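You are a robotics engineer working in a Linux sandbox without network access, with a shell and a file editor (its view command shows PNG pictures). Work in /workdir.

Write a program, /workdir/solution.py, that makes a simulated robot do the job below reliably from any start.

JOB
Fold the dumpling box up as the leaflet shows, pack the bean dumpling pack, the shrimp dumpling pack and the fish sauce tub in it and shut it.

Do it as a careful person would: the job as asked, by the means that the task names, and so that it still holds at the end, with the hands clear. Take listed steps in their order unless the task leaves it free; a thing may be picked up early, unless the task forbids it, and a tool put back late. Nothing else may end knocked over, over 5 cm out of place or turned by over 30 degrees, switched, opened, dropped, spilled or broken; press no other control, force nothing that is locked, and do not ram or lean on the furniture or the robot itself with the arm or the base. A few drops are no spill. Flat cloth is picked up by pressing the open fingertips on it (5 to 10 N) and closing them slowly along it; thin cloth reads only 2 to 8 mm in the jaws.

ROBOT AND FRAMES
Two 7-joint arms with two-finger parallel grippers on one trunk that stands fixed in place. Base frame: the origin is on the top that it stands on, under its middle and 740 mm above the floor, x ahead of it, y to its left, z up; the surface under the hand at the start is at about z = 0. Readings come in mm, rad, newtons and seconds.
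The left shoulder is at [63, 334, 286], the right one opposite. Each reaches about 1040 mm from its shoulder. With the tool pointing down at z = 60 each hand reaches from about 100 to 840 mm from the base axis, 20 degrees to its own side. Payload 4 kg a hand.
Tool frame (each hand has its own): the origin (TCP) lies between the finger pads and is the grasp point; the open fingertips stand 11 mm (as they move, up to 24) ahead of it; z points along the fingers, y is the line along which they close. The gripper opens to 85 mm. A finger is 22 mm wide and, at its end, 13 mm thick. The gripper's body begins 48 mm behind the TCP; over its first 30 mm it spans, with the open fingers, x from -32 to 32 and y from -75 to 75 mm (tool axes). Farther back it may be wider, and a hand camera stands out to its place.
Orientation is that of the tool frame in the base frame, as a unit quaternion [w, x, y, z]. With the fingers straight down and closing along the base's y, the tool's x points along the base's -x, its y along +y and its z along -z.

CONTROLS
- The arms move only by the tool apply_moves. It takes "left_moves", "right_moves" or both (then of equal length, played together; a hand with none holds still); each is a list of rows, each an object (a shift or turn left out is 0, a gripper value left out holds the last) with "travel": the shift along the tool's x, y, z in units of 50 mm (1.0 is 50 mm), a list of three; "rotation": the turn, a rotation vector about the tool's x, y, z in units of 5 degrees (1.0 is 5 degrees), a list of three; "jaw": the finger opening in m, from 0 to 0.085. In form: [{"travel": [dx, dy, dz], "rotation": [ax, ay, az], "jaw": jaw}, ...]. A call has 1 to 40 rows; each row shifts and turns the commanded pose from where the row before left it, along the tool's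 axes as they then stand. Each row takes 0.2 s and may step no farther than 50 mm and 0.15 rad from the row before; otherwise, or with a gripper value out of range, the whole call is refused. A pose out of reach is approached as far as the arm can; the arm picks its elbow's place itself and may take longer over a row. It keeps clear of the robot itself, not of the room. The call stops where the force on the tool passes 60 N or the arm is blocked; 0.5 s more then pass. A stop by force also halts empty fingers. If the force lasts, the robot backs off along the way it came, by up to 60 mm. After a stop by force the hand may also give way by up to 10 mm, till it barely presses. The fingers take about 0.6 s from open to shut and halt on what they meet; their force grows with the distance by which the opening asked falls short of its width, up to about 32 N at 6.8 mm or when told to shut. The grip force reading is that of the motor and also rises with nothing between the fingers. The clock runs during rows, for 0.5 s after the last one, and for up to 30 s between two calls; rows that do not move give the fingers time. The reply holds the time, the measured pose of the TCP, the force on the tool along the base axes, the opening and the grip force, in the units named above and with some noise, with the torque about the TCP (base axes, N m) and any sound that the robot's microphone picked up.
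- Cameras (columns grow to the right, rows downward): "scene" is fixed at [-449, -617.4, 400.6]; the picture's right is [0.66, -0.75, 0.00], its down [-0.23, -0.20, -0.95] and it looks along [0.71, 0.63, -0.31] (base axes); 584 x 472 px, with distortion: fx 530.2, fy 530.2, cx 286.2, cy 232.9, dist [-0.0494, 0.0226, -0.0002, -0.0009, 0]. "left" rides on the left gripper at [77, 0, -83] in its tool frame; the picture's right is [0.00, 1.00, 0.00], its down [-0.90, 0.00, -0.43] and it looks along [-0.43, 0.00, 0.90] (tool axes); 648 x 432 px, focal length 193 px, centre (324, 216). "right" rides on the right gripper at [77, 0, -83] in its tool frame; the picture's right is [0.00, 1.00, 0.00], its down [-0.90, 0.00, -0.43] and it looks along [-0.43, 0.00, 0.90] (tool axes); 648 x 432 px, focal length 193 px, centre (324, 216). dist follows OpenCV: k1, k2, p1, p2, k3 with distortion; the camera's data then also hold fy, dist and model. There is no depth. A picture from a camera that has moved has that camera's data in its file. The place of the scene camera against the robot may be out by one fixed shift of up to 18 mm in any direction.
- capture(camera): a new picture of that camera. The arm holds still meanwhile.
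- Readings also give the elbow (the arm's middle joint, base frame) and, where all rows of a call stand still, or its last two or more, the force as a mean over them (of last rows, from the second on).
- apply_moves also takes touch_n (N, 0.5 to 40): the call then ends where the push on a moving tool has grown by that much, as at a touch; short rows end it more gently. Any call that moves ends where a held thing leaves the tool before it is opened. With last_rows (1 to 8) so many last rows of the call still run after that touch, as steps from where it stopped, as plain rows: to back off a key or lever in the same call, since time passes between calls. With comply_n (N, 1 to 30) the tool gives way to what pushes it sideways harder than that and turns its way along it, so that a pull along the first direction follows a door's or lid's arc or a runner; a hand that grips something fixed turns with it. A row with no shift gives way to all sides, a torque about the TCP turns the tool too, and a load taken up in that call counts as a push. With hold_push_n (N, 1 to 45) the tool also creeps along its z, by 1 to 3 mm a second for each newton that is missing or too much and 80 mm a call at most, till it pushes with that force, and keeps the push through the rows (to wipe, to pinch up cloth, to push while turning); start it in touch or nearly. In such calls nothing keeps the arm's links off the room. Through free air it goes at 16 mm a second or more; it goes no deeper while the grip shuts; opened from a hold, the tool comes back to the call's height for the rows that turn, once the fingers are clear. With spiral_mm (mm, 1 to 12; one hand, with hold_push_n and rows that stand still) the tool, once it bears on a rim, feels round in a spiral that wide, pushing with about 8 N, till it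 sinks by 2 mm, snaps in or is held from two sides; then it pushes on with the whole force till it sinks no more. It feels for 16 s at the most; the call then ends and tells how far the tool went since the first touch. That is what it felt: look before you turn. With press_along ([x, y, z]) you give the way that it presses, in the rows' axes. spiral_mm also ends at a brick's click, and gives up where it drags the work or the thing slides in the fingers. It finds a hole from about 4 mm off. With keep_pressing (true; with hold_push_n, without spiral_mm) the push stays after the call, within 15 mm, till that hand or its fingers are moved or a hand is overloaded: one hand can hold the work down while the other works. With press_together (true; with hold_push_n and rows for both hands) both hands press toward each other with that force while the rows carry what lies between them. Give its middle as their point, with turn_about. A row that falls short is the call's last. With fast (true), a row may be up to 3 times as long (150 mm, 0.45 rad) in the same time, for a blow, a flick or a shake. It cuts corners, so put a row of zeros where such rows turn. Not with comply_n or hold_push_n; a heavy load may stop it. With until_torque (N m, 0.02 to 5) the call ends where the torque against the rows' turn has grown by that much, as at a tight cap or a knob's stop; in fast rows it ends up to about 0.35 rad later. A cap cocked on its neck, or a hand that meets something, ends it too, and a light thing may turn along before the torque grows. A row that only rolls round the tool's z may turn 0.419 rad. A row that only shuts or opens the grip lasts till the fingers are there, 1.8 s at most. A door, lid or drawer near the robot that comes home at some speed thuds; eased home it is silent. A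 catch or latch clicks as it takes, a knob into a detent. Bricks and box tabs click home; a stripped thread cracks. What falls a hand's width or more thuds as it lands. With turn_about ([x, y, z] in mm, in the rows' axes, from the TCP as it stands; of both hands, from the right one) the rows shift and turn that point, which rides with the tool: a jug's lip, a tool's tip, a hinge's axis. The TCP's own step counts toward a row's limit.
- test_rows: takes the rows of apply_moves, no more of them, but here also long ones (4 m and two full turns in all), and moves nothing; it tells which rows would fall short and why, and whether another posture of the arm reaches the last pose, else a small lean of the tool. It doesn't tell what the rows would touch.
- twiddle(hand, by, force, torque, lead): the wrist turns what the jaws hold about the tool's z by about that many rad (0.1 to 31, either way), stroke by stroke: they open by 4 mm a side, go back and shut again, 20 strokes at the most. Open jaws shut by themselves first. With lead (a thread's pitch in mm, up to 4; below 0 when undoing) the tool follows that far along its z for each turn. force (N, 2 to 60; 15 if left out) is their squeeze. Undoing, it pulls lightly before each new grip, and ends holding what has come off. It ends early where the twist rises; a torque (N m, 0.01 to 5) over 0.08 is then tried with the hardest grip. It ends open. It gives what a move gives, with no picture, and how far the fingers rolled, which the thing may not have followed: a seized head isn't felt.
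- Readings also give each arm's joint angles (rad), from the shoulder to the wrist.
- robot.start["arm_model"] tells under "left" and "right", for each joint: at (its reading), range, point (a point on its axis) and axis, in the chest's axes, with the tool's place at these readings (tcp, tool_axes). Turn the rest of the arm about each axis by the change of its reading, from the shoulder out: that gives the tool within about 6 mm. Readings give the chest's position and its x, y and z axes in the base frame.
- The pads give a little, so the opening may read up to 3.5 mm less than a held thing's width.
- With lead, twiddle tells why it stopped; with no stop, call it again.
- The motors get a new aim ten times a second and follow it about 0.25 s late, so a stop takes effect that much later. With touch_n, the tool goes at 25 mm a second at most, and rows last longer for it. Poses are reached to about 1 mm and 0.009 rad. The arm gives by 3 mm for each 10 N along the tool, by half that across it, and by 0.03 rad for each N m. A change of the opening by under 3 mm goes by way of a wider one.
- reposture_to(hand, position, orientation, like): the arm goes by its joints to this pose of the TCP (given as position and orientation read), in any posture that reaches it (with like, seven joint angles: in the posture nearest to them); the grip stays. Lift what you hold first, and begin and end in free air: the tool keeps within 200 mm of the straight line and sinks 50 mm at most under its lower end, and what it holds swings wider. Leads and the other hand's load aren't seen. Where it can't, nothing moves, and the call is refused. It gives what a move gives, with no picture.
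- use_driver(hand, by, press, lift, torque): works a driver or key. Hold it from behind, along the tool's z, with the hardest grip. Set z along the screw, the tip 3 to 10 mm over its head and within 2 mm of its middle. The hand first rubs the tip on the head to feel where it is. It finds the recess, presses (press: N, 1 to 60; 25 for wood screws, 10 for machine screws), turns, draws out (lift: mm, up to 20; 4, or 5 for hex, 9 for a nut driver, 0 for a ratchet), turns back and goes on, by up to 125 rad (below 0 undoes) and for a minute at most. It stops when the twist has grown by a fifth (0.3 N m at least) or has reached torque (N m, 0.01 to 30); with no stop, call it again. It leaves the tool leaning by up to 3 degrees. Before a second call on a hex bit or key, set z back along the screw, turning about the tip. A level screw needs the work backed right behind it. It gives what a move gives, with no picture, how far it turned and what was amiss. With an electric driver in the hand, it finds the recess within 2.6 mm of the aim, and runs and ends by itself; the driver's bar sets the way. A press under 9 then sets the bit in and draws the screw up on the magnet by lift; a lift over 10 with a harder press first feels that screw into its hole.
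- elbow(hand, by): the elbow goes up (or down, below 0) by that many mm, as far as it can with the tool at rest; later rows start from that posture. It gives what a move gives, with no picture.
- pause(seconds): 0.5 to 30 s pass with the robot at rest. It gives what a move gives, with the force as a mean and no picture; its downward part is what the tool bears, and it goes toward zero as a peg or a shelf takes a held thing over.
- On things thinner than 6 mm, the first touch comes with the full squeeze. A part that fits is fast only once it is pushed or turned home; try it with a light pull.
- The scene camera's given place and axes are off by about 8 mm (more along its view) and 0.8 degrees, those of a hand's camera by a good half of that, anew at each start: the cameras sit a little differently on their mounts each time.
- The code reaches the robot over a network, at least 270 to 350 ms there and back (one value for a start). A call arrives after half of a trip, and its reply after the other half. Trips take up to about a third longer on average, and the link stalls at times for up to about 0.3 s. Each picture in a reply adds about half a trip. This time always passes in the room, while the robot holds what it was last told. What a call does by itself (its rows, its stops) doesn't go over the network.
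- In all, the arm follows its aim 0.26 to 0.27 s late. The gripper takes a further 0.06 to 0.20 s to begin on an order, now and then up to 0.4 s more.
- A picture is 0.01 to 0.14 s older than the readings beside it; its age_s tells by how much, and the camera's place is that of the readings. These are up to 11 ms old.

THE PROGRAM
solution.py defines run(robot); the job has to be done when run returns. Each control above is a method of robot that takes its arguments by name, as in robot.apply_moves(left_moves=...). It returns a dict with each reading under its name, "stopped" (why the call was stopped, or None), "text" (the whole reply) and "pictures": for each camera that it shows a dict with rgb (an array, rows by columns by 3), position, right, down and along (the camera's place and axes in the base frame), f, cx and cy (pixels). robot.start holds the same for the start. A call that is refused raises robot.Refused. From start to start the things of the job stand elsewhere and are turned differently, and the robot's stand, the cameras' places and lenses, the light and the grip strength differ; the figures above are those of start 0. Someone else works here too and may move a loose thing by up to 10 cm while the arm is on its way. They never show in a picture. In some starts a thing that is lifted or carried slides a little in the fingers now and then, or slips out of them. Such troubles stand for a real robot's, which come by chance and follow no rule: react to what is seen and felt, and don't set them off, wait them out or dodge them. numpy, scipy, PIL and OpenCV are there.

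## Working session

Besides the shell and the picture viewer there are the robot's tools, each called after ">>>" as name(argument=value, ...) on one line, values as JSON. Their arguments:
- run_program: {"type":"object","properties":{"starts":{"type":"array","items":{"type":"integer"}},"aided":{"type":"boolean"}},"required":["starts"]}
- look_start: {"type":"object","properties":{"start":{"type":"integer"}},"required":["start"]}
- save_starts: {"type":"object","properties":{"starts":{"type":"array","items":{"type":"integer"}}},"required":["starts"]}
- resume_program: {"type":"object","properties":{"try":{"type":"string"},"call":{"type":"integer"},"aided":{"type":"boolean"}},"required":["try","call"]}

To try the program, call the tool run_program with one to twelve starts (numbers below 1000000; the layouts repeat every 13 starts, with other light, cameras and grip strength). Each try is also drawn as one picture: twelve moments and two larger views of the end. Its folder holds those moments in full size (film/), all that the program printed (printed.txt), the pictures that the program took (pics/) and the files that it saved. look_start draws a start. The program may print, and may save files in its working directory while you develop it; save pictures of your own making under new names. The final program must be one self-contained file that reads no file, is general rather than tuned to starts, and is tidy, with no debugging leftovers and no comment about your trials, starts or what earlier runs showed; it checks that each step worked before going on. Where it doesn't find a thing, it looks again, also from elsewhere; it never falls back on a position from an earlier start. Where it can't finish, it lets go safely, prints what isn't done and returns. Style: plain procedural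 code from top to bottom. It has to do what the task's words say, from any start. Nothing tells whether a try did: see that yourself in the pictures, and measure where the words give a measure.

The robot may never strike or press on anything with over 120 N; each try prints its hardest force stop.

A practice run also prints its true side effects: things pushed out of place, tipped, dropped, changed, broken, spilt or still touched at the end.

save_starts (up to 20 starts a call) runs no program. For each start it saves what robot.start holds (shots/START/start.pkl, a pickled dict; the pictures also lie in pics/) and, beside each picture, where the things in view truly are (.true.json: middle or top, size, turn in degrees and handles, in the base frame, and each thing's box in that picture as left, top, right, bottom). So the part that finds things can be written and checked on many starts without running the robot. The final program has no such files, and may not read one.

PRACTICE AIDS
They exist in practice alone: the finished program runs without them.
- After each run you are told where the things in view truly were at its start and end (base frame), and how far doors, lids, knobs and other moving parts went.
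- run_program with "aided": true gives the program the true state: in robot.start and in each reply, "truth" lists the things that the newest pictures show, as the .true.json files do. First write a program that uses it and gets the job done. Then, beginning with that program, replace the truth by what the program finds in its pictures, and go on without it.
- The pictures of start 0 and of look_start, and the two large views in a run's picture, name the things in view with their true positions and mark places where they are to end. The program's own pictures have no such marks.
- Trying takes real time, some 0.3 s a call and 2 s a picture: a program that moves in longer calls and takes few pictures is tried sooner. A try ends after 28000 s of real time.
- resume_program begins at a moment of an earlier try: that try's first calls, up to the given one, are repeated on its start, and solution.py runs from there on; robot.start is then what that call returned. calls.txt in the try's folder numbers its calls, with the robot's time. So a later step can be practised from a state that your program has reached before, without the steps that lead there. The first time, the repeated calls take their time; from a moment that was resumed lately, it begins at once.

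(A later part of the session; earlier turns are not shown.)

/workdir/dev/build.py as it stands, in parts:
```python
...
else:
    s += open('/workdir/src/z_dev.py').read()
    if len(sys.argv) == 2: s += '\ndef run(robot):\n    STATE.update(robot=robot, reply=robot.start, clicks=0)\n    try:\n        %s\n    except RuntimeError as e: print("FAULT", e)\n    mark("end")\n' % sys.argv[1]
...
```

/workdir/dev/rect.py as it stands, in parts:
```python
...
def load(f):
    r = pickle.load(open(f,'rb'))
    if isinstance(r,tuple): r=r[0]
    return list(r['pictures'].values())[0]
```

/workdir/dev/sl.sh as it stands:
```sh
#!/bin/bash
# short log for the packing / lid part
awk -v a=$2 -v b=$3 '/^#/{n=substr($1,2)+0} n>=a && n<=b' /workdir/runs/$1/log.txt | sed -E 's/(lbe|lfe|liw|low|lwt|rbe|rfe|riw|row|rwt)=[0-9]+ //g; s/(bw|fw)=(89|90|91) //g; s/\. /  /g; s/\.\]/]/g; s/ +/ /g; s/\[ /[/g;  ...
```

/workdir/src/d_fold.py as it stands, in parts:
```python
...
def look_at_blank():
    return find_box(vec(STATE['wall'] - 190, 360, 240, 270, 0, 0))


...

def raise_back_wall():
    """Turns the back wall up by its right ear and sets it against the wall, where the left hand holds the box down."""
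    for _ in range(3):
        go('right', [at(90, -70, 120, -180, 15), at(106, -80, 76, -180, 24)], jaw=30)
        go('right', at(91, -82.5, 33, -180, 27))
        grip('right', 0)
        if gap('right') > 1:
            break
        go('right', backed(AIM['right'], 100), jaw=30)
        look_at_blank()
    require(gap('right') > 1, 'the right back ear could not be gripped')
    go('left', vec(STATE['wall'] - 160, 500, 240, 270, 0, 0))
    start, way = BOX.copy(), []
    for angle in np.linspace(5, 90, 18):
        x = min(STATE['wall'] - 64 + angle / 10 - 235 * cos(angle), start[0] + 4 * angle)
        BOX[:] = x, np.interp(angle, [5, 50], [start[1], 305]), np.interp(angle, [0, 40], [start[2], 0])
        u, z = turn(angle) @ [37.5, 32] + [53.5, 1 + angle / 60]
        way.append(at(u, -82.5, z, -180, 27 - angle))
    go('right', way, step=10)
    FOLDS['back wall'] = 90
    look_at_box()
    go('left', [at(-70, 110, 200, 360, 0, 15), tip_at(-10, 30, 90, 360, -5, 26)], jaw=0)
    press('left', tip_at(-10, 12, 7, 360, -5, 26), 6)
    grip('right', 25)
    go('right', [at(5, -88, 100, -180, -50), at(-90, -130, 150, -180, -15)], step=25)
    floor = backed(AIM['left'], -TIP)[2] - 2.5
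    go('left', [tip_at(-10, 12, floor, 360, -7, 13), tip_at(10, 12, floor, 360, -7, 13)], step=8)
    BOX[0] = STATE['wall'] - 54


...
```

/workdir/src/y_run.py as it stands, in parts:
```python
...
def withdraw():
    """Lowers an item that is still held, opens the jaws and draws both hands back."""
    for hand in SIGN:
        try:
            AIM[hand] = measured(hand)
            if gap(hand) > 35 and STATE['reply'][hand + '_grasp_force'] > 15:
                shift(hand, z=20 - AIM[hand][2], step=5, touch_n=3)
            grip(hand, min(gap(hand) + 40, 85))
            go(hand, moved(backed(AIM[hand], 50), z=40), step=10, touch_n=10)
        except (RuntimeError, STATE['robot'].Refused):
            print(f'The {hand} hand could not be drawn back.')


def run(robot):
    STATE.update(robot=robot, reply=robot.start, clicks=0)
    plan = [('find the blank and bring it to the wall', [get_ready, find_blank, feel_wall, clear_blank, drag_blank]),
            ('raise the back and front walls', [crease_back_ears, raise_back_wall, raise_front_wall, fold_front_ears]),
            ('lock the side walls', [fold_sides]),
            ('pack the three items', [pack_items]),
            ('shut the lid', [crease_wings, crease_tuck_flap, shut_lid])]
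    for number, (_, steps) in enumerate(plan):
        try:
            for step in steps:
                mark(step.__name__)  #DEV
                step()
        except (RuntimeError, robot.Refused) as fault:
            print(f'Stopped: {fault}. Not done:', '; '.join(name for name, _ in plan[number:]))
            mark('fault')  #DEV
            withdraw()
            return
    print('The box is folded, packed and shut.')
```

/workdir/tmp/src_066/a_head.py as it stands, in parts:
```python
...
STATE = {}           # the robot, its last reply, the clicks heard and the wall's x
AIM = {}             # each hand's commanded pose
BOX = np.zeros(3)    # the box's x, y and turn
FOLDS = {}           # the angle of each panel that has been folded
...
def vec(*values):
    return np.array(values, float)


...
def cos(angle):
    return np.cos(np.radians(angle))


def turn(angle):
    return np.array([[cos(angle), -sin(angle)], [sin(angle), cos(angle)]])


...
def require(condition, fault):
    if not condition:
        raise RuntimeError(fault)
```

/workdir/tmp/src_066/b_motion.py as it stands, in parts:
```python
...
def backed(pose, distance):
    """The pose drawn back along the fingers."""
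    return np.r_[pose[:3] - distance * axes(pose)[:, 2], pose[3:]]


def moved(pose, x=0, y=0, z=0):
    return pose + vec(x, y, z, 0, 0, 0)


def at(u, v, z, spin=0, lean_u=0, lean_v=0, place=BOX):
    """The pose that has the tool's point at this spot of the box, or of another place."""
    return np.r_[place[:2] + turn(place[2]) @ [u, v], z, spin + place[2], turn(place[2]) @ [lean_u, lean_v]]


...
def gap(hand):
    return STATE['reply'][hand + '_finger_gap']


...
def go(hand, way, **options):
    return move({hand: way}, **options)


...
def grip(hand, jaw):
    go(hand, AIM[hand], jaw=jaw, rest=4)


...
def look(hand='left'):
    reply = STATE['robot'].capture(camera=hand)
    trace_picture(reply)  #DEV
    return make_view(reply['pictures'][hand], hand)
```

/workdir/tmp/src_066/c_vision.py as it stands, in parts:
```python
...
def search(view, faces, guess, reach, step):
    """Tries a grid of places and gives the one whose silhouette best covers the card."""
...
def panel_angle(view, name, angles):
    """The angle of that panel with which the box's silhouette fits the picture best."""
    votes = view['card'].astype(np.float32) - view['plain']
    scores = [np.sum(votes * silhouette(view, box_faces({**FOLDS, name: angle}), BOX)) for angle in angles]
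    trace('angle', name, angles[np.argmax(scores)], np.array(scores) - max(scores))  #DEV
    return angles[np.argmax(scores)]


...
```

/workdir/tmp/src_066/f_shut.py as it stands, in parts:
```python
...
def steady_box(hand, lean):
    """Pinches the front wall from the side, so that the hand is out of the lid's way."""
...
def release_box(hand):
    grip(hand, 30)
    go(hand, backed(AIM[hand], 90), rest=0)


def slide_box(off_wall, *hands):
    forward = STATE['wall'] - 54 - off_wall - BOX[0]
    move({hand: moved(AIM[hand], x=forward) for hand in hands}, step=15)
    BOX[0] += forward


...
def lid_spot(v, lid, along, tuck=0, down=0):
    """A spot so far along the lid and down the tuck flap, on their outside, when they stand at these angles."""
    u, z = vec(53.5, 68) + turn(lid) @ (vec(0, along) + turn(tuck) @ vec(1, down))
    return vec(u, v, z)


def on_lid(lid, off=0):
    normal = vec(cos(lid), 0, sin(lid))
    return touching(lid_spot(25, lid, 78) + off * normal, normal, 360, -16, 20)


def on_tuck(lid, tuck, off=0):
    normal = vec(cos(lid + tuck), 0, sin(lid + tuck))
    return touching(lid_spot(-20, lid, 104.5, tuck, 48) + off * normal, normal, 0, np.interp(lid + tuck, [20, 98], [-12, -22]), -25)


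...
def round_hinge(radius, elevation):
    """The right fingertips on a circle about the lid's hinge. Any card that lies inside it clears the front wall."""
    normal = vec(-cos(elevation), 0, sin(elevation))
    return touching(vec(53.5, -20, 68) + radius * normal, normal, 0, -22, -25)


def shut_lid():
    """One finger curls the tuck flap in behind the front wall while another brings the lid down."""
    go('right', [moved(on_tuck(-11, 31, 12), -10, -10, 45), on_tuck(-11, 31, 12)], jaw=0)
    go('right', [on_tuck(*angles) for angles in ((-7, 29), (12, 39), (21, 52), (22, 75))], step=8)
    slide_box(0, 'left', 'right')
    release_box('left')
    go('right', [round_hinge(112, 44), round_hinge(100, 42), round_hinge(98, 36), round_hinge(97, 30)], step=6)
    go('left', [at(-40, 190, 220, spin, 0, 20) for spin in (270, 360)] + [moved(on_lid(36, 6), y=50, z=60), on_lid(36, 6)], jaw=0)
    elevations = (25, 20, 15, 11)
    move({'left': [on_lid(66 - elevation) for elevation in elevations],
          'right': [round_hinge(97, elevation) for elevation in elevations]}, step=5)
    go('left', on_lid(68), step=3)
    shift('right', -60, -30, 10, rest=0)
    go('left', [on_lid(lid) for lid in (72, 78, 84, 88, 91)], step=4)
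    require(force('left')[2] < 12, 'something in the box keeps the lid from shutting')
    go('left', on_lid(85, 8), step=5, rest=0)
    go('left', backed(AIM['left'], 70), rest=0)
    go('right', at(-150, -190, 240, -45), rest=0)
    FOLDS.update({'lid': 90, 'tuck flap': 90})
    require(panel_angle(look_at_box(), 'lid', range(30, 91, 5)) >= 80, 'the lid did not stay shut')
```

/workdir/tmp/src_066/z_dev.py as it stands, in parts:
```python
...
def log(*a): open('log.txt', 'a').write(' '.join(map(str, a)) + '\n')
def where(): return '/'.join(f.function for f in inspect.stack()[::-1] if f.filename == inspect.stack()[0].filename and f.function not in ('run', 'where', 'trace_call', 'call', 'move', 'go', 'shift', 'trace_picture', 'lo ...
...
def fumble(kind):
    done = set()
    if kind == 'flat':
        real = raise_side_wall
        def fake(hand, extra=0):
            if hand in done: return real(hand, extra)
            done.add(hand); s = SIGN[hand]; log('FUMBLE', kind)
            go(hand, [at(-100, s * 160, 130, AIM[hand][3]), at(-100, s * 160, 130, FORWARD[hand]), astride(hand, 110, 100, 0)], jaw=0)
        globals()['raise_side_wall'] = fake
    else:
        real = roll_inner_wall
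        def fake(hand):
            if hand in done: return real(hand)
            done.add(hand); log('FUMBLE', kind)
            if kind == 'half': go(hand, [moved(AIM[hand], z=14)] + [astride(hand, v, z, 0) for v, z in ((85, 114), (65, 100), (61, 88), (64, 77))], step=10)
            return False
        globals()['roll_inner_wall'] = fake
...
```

View /workdir/tmp/b.png

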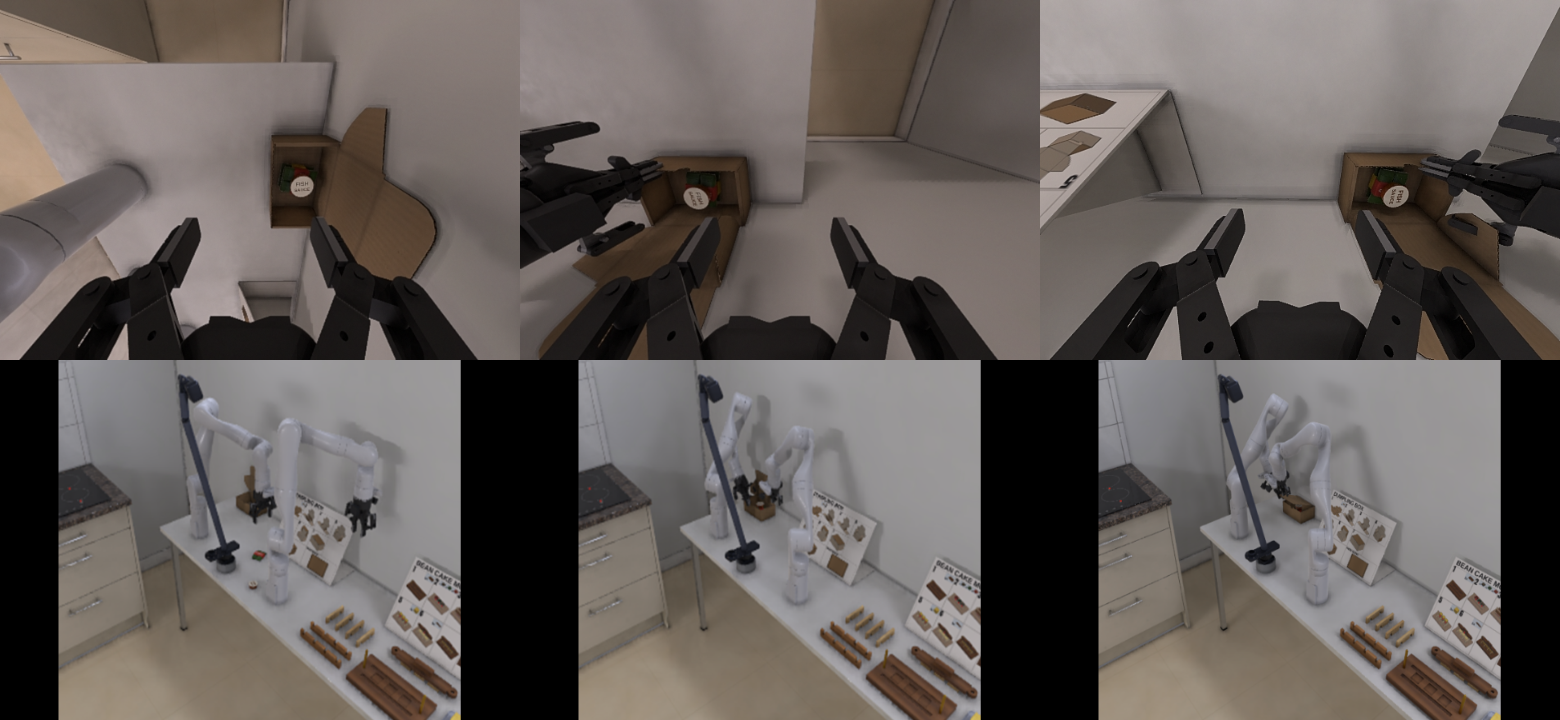

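```bash
cd /workdir && for r in 069_start5005 069_start5000 068_start208; do python3 - $r <<'E'
import sys
L=[l.split() for l in open('/workdir/runs/%s/calls.txt'%sys.argv[1])]
caps=[i for i,l in enumerate(L) if l[3]=='capture']
i=caps[-1] if '5005' in sys.argv[1] else caps[-2]
print(sys.argv[1],L[i][0],' '.join('%.1f'%(float(b[1])-float(a[1])) for a,b in zip(L[i:],L[i+1:])))
E
done; n=$(grep "MARK.*crease_tuck" runs/070_start5005/log.txt | cut -d' ' -f2); dev/sl.sh 070_start5005 $((n+1)) 400 200 | grep -v ">>"
```

```text
069_start5005 320 2.8 3.8 2.0 1.8 1.9 4.5 2.3 2.3 1.4 3.9 5.3 2.5 2.5 1.5 3.3 5.5 3.1 2.7 1.4 3.7 3.2 1.4 2.6 4.8
069_start5000 298 2.7 3.7 2.1 1.6 1.9 4.4 3.1 2.8 1.4 3.8 5.3 2.4 2.7 1.5 3.2 5.5 3.0 2.7 1.3 3.6 1.7 1.2 2.4 3.6 0.3
068_start208 309 2.7 3.6 2.0 1.6 1.8 4.5 2.1 2.2 1.2 3.8 5.3 2.4 2.4 1.4 3.2 5.4 3.0 2.7 1.3 3.6 1.6 1.2 2.5 3.6 0.3
#346 slide_box llw=100 rlw=96 B[361 350 1] y1 t0 | l [-138.1 63.9 70.6] e[0.6 0.7 -0.2] F[0 0.5 0.6] g2.1 
#347 t935 crease_tuck_flap llw=100 B[360 349 1] y0 t0 | r [-20.1 -169.1 260.2] e[-0.1 0.9 0.2] F[-0.1 -0.4 0.4] g85.2 
#348 t937 crease_tuck_flap llw=100 B[360 349 1] y0 t0 | r [46.1 -52.7 275.9] e[1.4 1.5 0.7] F[0.3 0.7 0.1] g60.5 
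#349 t939 crease_tuck_flap llw=100 rlw=96 B[360 349 1] y0 t0 | r [64.4 -27.4 225.2] e[1.3 -1.2 -0.2] F[0.2 0.4 -0.2] g60.5 
#350 t942 crease_tuck_flap bw=84 llw=100 l=-2 rlw=96 tf=21 B[362 349 2] y0 t1 | r [61.1 -26.4 225.2] e[0.3 -0.2 -0.1] F[-1.2 -0.3 0.1] g2.0 
#351 t946 crease_tuck_flap bw=84 llw=100 rlw=96 tf=64 B[362 350 2] y0 t1 | r [27.8 -25.2 202.6] e[-0 0.9 0.8] F[-1.2 -1.8 -0.2] g2.0 
#352 t949 crease_tuck_flap bw=84 llw=100 l=-1 rlw=96 tf=28 B[362 349 1] y0 t0 | r [55 -26.6 223.2] e[-0.2 -0.4 -0.4] F[-0.6 1.1 0.2] g2.0 
#353 grip bw=84 llw=100 l=-1 rlw=96 tf=28 B[362 349 1] y0 t0 | r [55.4 -26.4 223.3] e[0.2 -0.2 -0.3] F[-0.1 0.1 -0.1] g29.9 
#354 t953 crease_tuck_flap bw=84 llw=100 l=-1 rlw=96 tf=28 B[362 349 1] y0 t0 | r [37.6 -52.7 267.8] e[0.1 -0.9 -1.1] F[-0.2 0.1 -0.6] g29.9 
MARK 354 shut_lid
#355 t957 shut_lid bw=84 llw=100 l=-1 rlw=96 tf=28 B[362 349 1] y0 t0 | r [76.3 -30.7 244.7] e[0.4 -0.6 -0.8] F[0.1 0.1 -0.4] g0.0 
#356 t963 shut_lid bw=84 llw=100 l=32 rlw=96 tf=66 B[361 349 1] y0 t0 | r [-43.7 -28.5 188.8] e[-0.7 1.4 0.6] F[-0.2 0.7 1.1] g0.0 
#357 slide_box bw=88 llw=100 l=26 rlw=96 tf=70 B[443 348 1] y0 t0 | l [29.9 61.3 70.4] e[-1.6 -0.4 -0.3] F[-4.1 1.4 4.1] g2.1 | r [40.4 -30.6 188.2] e[-1.3 -0.4 -0.2] F[-0.3 -0.1 1.4] g0.0 
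#358 grip bw=88 llw=106 l=26 rlw=96 tf=70 B[443 348 1] y0 t0 | l [-55.1 62.2 70.4] e[-1.6 -0.4 -0.3] F[-0.1 0 0] g29.9 
#359 release_box llw=100 l=25 rlw=96 tf=72 B[443 348 1] y0 t0 | l [-53.9 114 145.3] e[0.3 -0 1] F[-0.7 0.7 0] g29.9 
#360 t973 shut_lid llw=100 l=38 rlw=96 tf=110 B[443 348 1] y0 t0 | r [-49 -29.8 143.4] e[-0.8 0.1 1.6] F[-0.8 -0.2 1.7] g0.0 
#361 t978 shut_lid bw=88 llw=100 l=38 rlw=96 tf=111 B[443 348 1] y0 t0 | l [18.1 31.1 164.1] e[1.3 -2 -0] F[0.4 -0.4 -0.5] g0.2 
#362 t981 shut_lid llw=100 l=57 rlw=96 tf=113 B[443 349 1] y0 t0 | l [-9 33.2 144.6] e[0.5 0.1 -0.2] F[0.1 0.3 0] g0.2 | r [-61.4 -29.7 109.6] e[0.1 0.2 0.9] F[-1.4 -0.4 1.1] g0.0 
#363 t984 shut_lid llw=100 l=67 rlw=96 tf=113 B[441 349 1] y1 t0 | l [-20.7 33.4 130.7] e[0.2 0.3 1.1] F[3.3 -1 3.1] g0.2 
#364 t986 shut_lid bw=88 llw=100 l=69 rlw=96 tf=103 B[441 349 1] y1 t0 | r [-122.7 -61.5 120.8] e[-0.8 -2.2 2.1] F[0.8 -0.5 -0.2] g0.0 
#365 t989 shut_lid bw=88 llw=99 l=92 tf=88 B[440 349 1] y2 t0 | l [-32 33.8 97.3] e[-0.9 0.7 0.8] F[0 0.1 0.5] g0.2 
#366 t991 shut_lid bw=88 llw=99 l=92 tf=88 B[440 349 1] y2 t0 | l [-29.6 33.3 113.6] e[-0.5 0.2 0] F[-0.1 -0.6 0.4] g0.2 
#367 t992 shut_lid llw=99 l=92 rlw=96 tf=88 B[440 349 1] y2 t0 | l [-49.3 54.6 176.8] e[-1.2 -2.1 0.1] F[-0.4 -0.3 -0.3] g0.2 
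#368 t995 shut_lid bw=88 llw=99 l=92 tf=88 B[440 349 1] y2 t0 | r [-150.2 -190.4 241] e[-0.2 -0.4 1] F[0.2 0.4 -0.2] g0.0 
#369 find_box bw=88 llw=99 l=92 tf=88 B[440 349 1] y2 t0 | l [-79.5 61.2 240.1] e[0.9 0.3 0.1] F[-0.4 0 0.5] g85.4 
#370 PIC shut_lid/look_at_box/find_box
```

```bash
cd /workdir
python3 - <<'E'
import glob,re
def g(l,k):
    m=re.search(r' %s=(-?\d+)'%k,l); return m.group(1) if m else '-'
for d in sorted(glob.glob('runs/0[67][03-7]_*')+glob.glob('runs/056_*')):
    try: L=[l for l in open(d+'/log.txt').read().split('\n') if l.startswith('#') and ' shut_lid' in l]
    except: continue
    if len(L)<6: continue
    F=re.search(r'F\[([^\]]*)\]',L[3]).group(1)
    print(d[5:].replace('_start',' '),' | '.join('%s %s %s'%(g(l,'l'),g(l,'tf'),g(l,'llw')) for l in L[1:6]),re.sub(' +',' ',F))
E
```

```text
056 27 33 64 100 | 26 68 102 | 26 67 106 | 26 67 100 | 37 113 100 -0.5 -0.1 -0.4
056 28 32 67 101 | 23 71 102 | 23 71 108 | 23 71 101 | 37 111 101 -0.1 0.2 -0.1
056 29 30 68 96 | 18 79 96 | 17 79 102 | 17 79 96 | 28 113 96 -0.4 0.2 -0.3
056 30 35 63 96 | 27 68 101 | 26 66 106 | 26 67 96 | 37 113 96 -0.2 0.2 -0.5
056 31 32 67 99 | 24 70 101 | 24 70 107 | 24 70 100 | 37 112 100 -0.6 0.3 0. 
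056 32 33 64 97 | 26 70 100 | 26 70 106 | 26 70 96 | 37 112 96 -0. 0.1 -0.2
056 33 32 65 96 | 23 72 99 | 23 72 105 | 22 73 96 | 37 111 96 -0.6 0.4 -0.3
056 34 31 68 100 | 21 76 100 | 21 76 104 | 21 76 100 | 32 112 100 -0.5 0.3 0.3
056 35 30 68 96 | 23 74 96 | 23 74 102 | 23 74 96 | 33 111 96 -0.6 0.1 0. 
056 36 32 66 96 | 22 74 99 | 22 73 107 | 22 74 96 | 34 111 96 -0.2 -0.1 -0.2
056 37 31 66 100 | 25 68 100 | 25 68 105 | 25 68 100 | 38 113 100 -0.6 0.2 -0.2
056 38 32 67 101 | 23 75 101 | 23 74 106 | 23 74 101 | 36 111 101 -0.7 0.1 -0.3
063 1014 32 66 100 | 24 71 100 | 24 71 106 | 24 71 100 | 38 113 100 -0.6 0.2 -0.1
063 1017 32 67 97 | 24 74 99 | 24 74 107 | 24 74 97 | 37 113 97 -0.4 0.2 -0.2
064 1055 33 66 96 | 25 72 97 | 25 72 104 | 24 72 96 | 36 113 96 -0.3 0.4 -0.5
064 1068 33 65 96 | 25 70 98 | 25 70 104 | 24 71 96 | 36 111 96 -0.3 0.3 -0.1
064 1071 32 66 99 | 25 70 99 | 25 71 103 | 25 71 99 | 39 112 99 -0.1 -0.1 -0.1
064 1081 31 68 96 | 24 74 98 | 24 73 105 | 24 74 96 | 36 112 96 -0.1 0.2 0. 
064 1094 28 70 96 | 18 80 96 | 18 80 101 | 18 80 96 | 26 113 96 -0.6 0.1 -0.4
065 1021 32 66 99 | 25 69 101 | 25 69 107 | 24 70 99 | 38 112 99 -0.2 0.1 -0.1
065 1027 32 67 96 | 25 71 98 | 25 71 105 | 25 71 96 | 37 112 96 -0. 0.1 0.2
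065 1033 31 68 96 | 24 75 96 | 24 75 101 | 24 75 96 | 35 113 96 -0.3 0.3 0.1
065 1047 33 66 96 | 24 71 100 | 24 70 106 | 24 71 96 | 35 111 96 -0.5 0.1 -0.1
065 1081 32 67 96 | 23 73 99 | 23 73 105 | 23 73 97 | 37 110 97  0.1 -0. -0.2
066 1041 31 68 96 | 25 76 96 | 25 76 101 | 25 76 96 | 36 112 96 0. 0.2 0.2
066 1044 31 67 99 | 24 71 99 | 24 71 105 | 24 71 99 | 37 110 99 -0.2 0.1 -0.4
067 1041 30 68 99 | 24 72 99 | 24 72 105 | 24 72 99 | 36 113 99 -0.1 0. 0.2
067 1043 27 73 96 | 16 81 96 | 16 81 101 | 16 81 96 | 28 113 96 -0.1 0.1 -0.3
067 1044 26 72 96 | 14 82 96 | 14 82 99 | 14 82 96 | 26 113 96 -0.4 0. -0.3
067 1047 33 64 101 | 28 65 101 | 28 65 105 | 28 65 101 | 41 110 101 -0.2 0.2 -0.2
070 5005 32 66 100 | 26 70 100 | 26 70 106 | 25 72 100 | 38 110 100 -0.1 0. 0. 
070 5006 31 68 99 | 23 71 101 | 23 71 107 | 23 71 99 | 33 110 99 -0.1 0.3 -0.1
```

```bash
cd /workdir
python3 - <<'E'
import glob,re,pickle,numpy as np
def g(l,k,d=0):
    m=re.search(r' %s=(-?\d+)'%k,l); return int(m.group(1)) if m else d
def v(l,k): return np.array(re.search(k+r' ?\[([^\]]*)\]',l).group(1).split(),float)
R=[]
for d in sorted(glob.glob('runs/0[67][03-7]_*')+glob.glob('runs/056_*')):
    try: A=open(d+'/log.txt').read().split('\n'); L=[l for l in A if l.startswith('#') and ' shut_lid' in l]
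    except: continue
    if len(L)<6: continue
    n=[int(l.split()[1]) for l in A if l.startswith('MARK') and 'shut_lid' in l][0]
    st=pickle.load(open(d+'/state_%03d.pkl'%n,'rb')); box=st[2]
    T=[l for l in A if l.startswith('#') and ' crease_tuck_flap' in l]
    r=v(L[1],r'\| r'); B=v(L[1],' B'); r2=v(L[2],r'\| r'); B2=v(L[2],' B')
    R.append((g(L[2],'l'),g(L[1],'l'),d[5:],'bw',g(L[1],'bw',90),g(L[2],'bw',90),'tuck',g(T[-4],'tf'),g(L[0],'tf'),'l0',g(L[0],'l'),'rel',np.round(r+[box[0]-B[0],box[1]-B[1],0]),np.round(r2[0]+box[0]-B2[0]),'yaw',round(box[2],1),v(L[1],r'\| r.* F')))
R.sort(key=lambda r:r[:2])
for r in R[:7]+R[14:17]+R[-5:]: print(*r)
E
```

```text
14 26 067_start1044 bw 84 90 tuck 63 27 l0 0 rel [-44. -29. 190.] -42.0 yaw 0.5 [-0.1  0.8  0.8]
16 27 067_start1043 bw 84 90 tuck 64 28 l0 -1 rel [-44. -30. 188.] -44.0 yaw 1.0 [ 0.2 -0.1  0.8]
18 28 064_start1094 bw 84 89 tuck 64 28 l0 0 rel [-44. -31. 189.] -41.0 yaw 0.5 [-0.4  0.1  1.2]
18 30 056_start29 bw 84 89 tuck 64 28 l0 0 rel [-43. -31. 191.] -41.0 yaw 1.1 [0.  0.  0.8]
21 31 056_start34 bw 84 89 tuck 64 29 l0 -1 rel [-45. -27. 188.] -43.0 yaw -0.0 [-0.1 -0.   0.9]
22 32 056_start36 bw 84 90 tuck 63 28 l0 -1 rel [-45. -32. 189.] -42.0 yaw 0.5 [-0.3 -0.4  1.2]
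23 30 056_start35 bw 84 88 tuck 63 28 l0 -1 rel [-42. -27. 189.] -41.0 yaw -0.0 [-0.5 -0.1  1. ]
24 31 065_start1033 bw 84 88 tuck 64 28 l0 -1 rel [-43. -27. 189.] -41.0 yaw 0.4 [-0.6  0.5  1.5]
24 31 066_start1044 bw 85 90 tuck 65 29 l0 -1 rel [-43. -29. 188.] -42.0 yaw -0.3 [0.1 0.  1.1]
24 32 056_start31 bw 84 90 tuck 64 29 l0 -1 rel [-42. -29. 189.] -42.0 yaw -0.1 [-0.7  0.7  1.2]
26 32 070_start5005 bw 84 88 tuck 64 28 l0 -1 rel [-44. -30. 189.] -41.0 yaw 0.6 [-0.2  0.7  1.1]
26 33 056_start27 bw 84 90 tuck 63 27 l0 0 rel [-44. -29. 189.] -43.0 yaw 0.6 [-0.2  0.1  1.6]
26 33 056_start32 bw 84 88 tuck 63 28 l0 -1 rel [-43. -31. 189.] -41.0 yaw 0.7 [-0.5 -0.   1.2]
27 35 056_start30 bw 84 90 tuck 63 28 l0 0 rel [-47. -29. 189.] -42.0 yaw 0.3 [-0.3  0.3  0.7]
28 33 067_start1047 bw 84 88 tuck 63 28 l0 -1 rel [-44. -29. 188.] -41.0 yaw 0.2 [-0.7 -0.4  1.1]
```

```bash
cd /workdir
python3 - <<'E'
import glob,re,pickle,numpy as np
def g(l,k,d=0):
    m=re.search(r' %s=(-?\d+)'%k,l); return int(m.group(1)) if m else d
def v(l,k): return np.array(re.search(k+r' ?\[([^\]]*)\]',l).group(1).split(),float)
R=[]
for d in sorted(glob.glob('runs/0[67][03-7]_*')+glob.glob('runs/056_*')):
    try: A=open(d+'/log.txt').read().split('\n'); L=[l for l in A if l.startswith('#') and ' raise_back_wall' in l]
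    except: continue
    if len(L)<6: continue
    R.append((g(L[4],'bw',90),g(L[4],'l'),g(L[4],'tf'),g(L[4],'rbe'),'x',int(v(L[4],' B')[0]),'F',v(L[4],' F'),'pre',g(L[1],'rbe'),g(L[2],'rbe'),re.search(r' g([\d.]+)',L[2]).group(1),d[5:].replace('start','')))
R.sort(key=lambda r:r[0]); print([r[0] for r in R])
for r in R[:6]+R[-2:]: print(*r)
E
```

```text
[87, 88, 88, 88, 88, 88, 88, 88, 88, 88, 88, 88, 88, 89, 89, 89, 89, 89, 89, 89, 89, 89, 89, 89, 89, 89, 89, 89, 89, 89, 89, 89, 90, 90, 90, 90, 90, 90, 90, 90, 90, 90]
87 3 0 93 x 439 F [-3.5 -1.8  2.4] pre 92 90 2.0 064_1021
88 1 0 90 x 444 F [-1.3 -0.2  0.3] pre 93 90 2.0 056_27
88 0 0 90 x 394 F [-1.2 -0.2  0.1] pre 93 90 2.1 056_28
88 0 0 90 x 444 F [0.1 0.1 0.8] pre 93 90 1.7 056_31
88 0 0 90 x 443 F [0.1 0.  0.5] pre 92 90 2.1 056_35
88 1 0 90 x 445 F [-1.8 -0.3  0.4] pre 92 90 2.0 056_37
90 0 0 89 x 444 F [-0.5  0.5  2.5] pre 93 90 1.9 067_1043
90 0 0 91 x 445 F [-1.  -0.3  0.5] pre 93 90 2.2 070_5005
```

```bash
cd /workdir && python3 - <<'E'
import cv2,numpy as np,glob
a=cv2.imread('runs/069_start5006/pics/122_left.png')[130:350,230:500]
f=sorted(glob.glob('runs/069_start5006/pics/*_left.png'))[-1]
b=cv2.imread(f)[130:350,230:500]
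c=cv2.imread('runs/069_start5005/pics/125_left.png')[130:350,230:500]
cv2.imwrite('tmp/b.png',cv2.resize(np.hstack([np.clip(i*(130/i.mean()),0,255).astype(np.uint8) for i in (a,b,c)]),None,fx=1.8,fy=1.8,interpolation=cv2.INTER_CUBIC))
E
```

```text
(no output)
```

View /workdir/tmp/b.png

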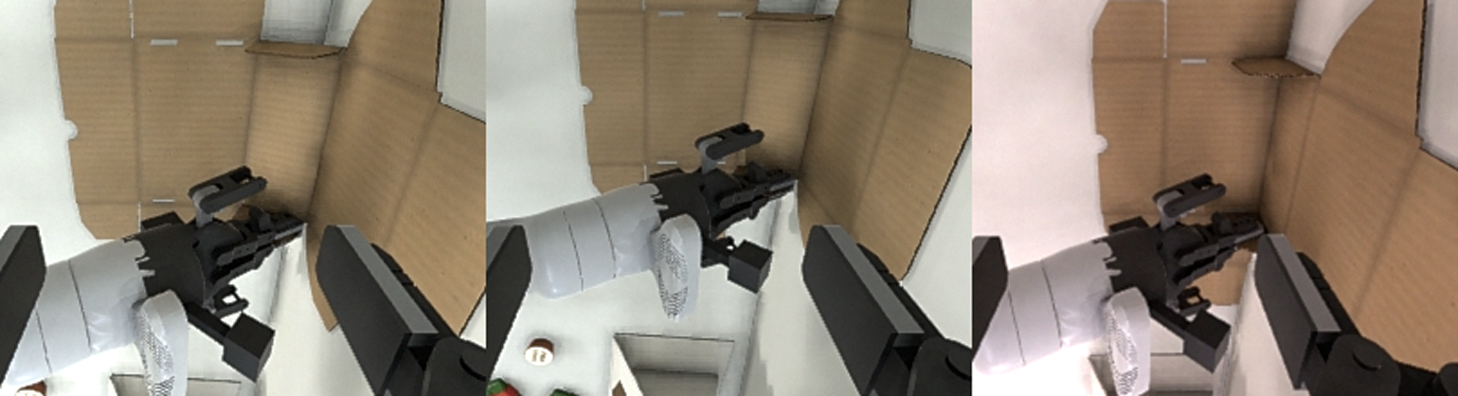

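```bash
cd /workdir && cp -r src tmp/src_069 && python3 - <<'E'
p='src/d_fold.py'; s=open(p).read()
a=s.index('def raise_back_wall():'); b=s.index("    FOLDS['back wall'] = 90\n")
s=s[:a]+'''def turn_back_wall():
    """Turns the back wall up by its right ear, with the crease just clear of the table, on the way to the wall.

    Where it has not followed the hand by half way, it is laid down again. Gives whether it is up.
    """
    go('right', [at(90, -70, 120, -180, 15), at(106, -80, 76, -180, 24)], jaw=30)
    go('right', at(91, -82.5, 33, -180, 27))
    grip('right', 0)
    if gap('right') < 1:
        return False
    go('left', vec(STATE['wall'] - 160, 500, 240, 270, 0, 0))
    places, way = [], []
    for angle in range(0, 91, 5):
        x = min(STATE['wall'] - 64 + angle / 10 - 235 * cos(angle), BOX[0] + 4 * angle)
        places.append(vec(x, np.interp(angle, [5, 50], [BOX[1], 305]), np.interp(angle, [0, 40], [BOX[2], 0])))
        u, z = turn(angle) @ [37.5, 32] + [53.5, np.interp(angle, [0, 20, 70, 90], [1, 6, 6, 2.5])]
        way.append(at(u, -82.5, z, -180, 27 - angle, place=places[-1]))
    half = len(way) // 2
    go('right', way[1:half + 1], step=10)
    BOX[:] = places[half]
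    followed = panel_angle(look(), 'back wall', range(0, 61, 5)) > 32
    go('right', way[half + 1:] if followed else way[half - 1::-1], step=10)
    BOX[:] = places[-1 if followed else 0]
    return followed


def raise_back_wall():
    """Sets the back wall upright against the wall, where the left hand takes over and holds the box down."""
    for attempt in range(4):
        if turn_back_wall():
            break
        require(attempt < 3, 'the back wall did not come up')
        grip('right', 30)
        go('right', backed(AIM['right'], 100))
        look_at_blank()
'''+s[b:]
open(p,'w').write(s)

p='src/f_shut.py'; s=open(p).read()
s=s.replace("lid_spot(-20, lid, 104.5, tuck, 48)","lid_spot(-20, lid, 104.5, tuck, 38)")
a=s.index('def shut_lid():'); b=s.index("    elevations = (25")
s=s[:a]+'''def curl_tuck_flap():
    """One finger bends the tuck flap round till it points into the box. A flap that slides off it is taken again."""
    FOLDS['tuck flap'] = 112
    for bend in ([(12, 39), (21, 52)], [(4, 52)], [(4, 60)]):
        go('right', [moved(on_tuck(-11, 31, 12), -10, -10, 45), on_tuck(-11, 31, 12)], jaw=0)
        go('right', [on_tuck(*angles) for angles in [(-7, 29), *bend, (22, 75)]], step=8)
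        slide_box(0, 'left', 'right')
        release_box('left')
        go('right', [round_hinge(112, 44), round_hinge(100, 42), round_hinge(98, 36), round_hinge(97, 30)], step=6)
        go('left', at(-40, 190, 220, 270, 0, 20), jaw=85)
        if panel_angle(look(), 'lid', range(-10, 61, 5)) > 20:
            return
        go('right', [moved(AIM['right'], -60, -30, 10), at(-100, -170, 260, -45, 0, -15)])
        steady_box('left', 35)
        slide_box(85, 'left')
    raise RuntimeError('the tuck flap could not be curled in')


def shut_lid():
    """The right finger keeps the tuck flap behind the front wall while the left one brings the lid down."""
    go('left', [at(-40, 190, 220, 360, 0, 20), moved(on_lid(36, 6), y=50, z=60), on_lid(36, 6)], jaw=0)
'''+s[b:]
s=s.replace("'something in the box keeps the lid from shutting'","'something keeps the lid from shutting'")
open(p,'w').write(s)

p='src/y_run.py'; s=open(p).read()
s=s.replace("[crease_wings, crease_tuck_flap, shut_lid]","[crease_wings, crease_tuck_flap, curl_tuck_flap, shut_lid]")
s=s.replace("            go(hand, moved(backed(AIM[hand], 50), z=40), step=10, touch_n=10)\n","            go(hand, backed(AIM[hand], 8), step=4)\n            go(hand, moved(backed(AIM[hand], 60), z=40), step=10, touch_n=10)\n")
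open(p,'w').write(s)

p='src/z_dev.py'; s=open(p).read()
s=s.replace("    if kind == 'flat':\n","""    if kind in ('pivot', 'curl'):
        real_go, real_tuck = go, on_tuck
        def fake_go(hand, way, **o):
            if 'turn_back_wall' in where() and isinstance(way, list) and len(way) == 9 and 'p' not in done:
                done.add('p'); log('FUMBLE pivot'); real_go(hand, way[:4], **o); real_go(hand, AIM[hand], jaw=5, rest=2); real_go(hand, way[4:7], **o); real_go(hand, AIM[hand], jaw=0, rest=4); return real_go(hand, way[7:], **o)
            if 'curl_tuck' in where() and hand == 'right' and isinstance(way, list) and len(way) == 4 and o.get('step') == (8 if kind == 'pivot' else 6) and 'c' not in done:
                done.add('c'); log('FUMBLE curl')
                if kind == 'pivot': return real_go(hand, way + [moved(way[-1], x=-45, z=-15), moved(way[-1], z=-10, x=-10)], **o)
                return real_go(hand, way + [moved(way[-1], x=-50), way[-1]], **o)
            return real_go(hand, way, **o)
        globals()['go'] = fake_go
    elif kind == 'flat':
""")
open(p,'w').write(s)
E
python3 dev/mkdrop.py "{1041:['pivot'],1044:['curl'],1043:[],1094:[],1021:[],1047:[]}"
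```

```text
(no output)
```

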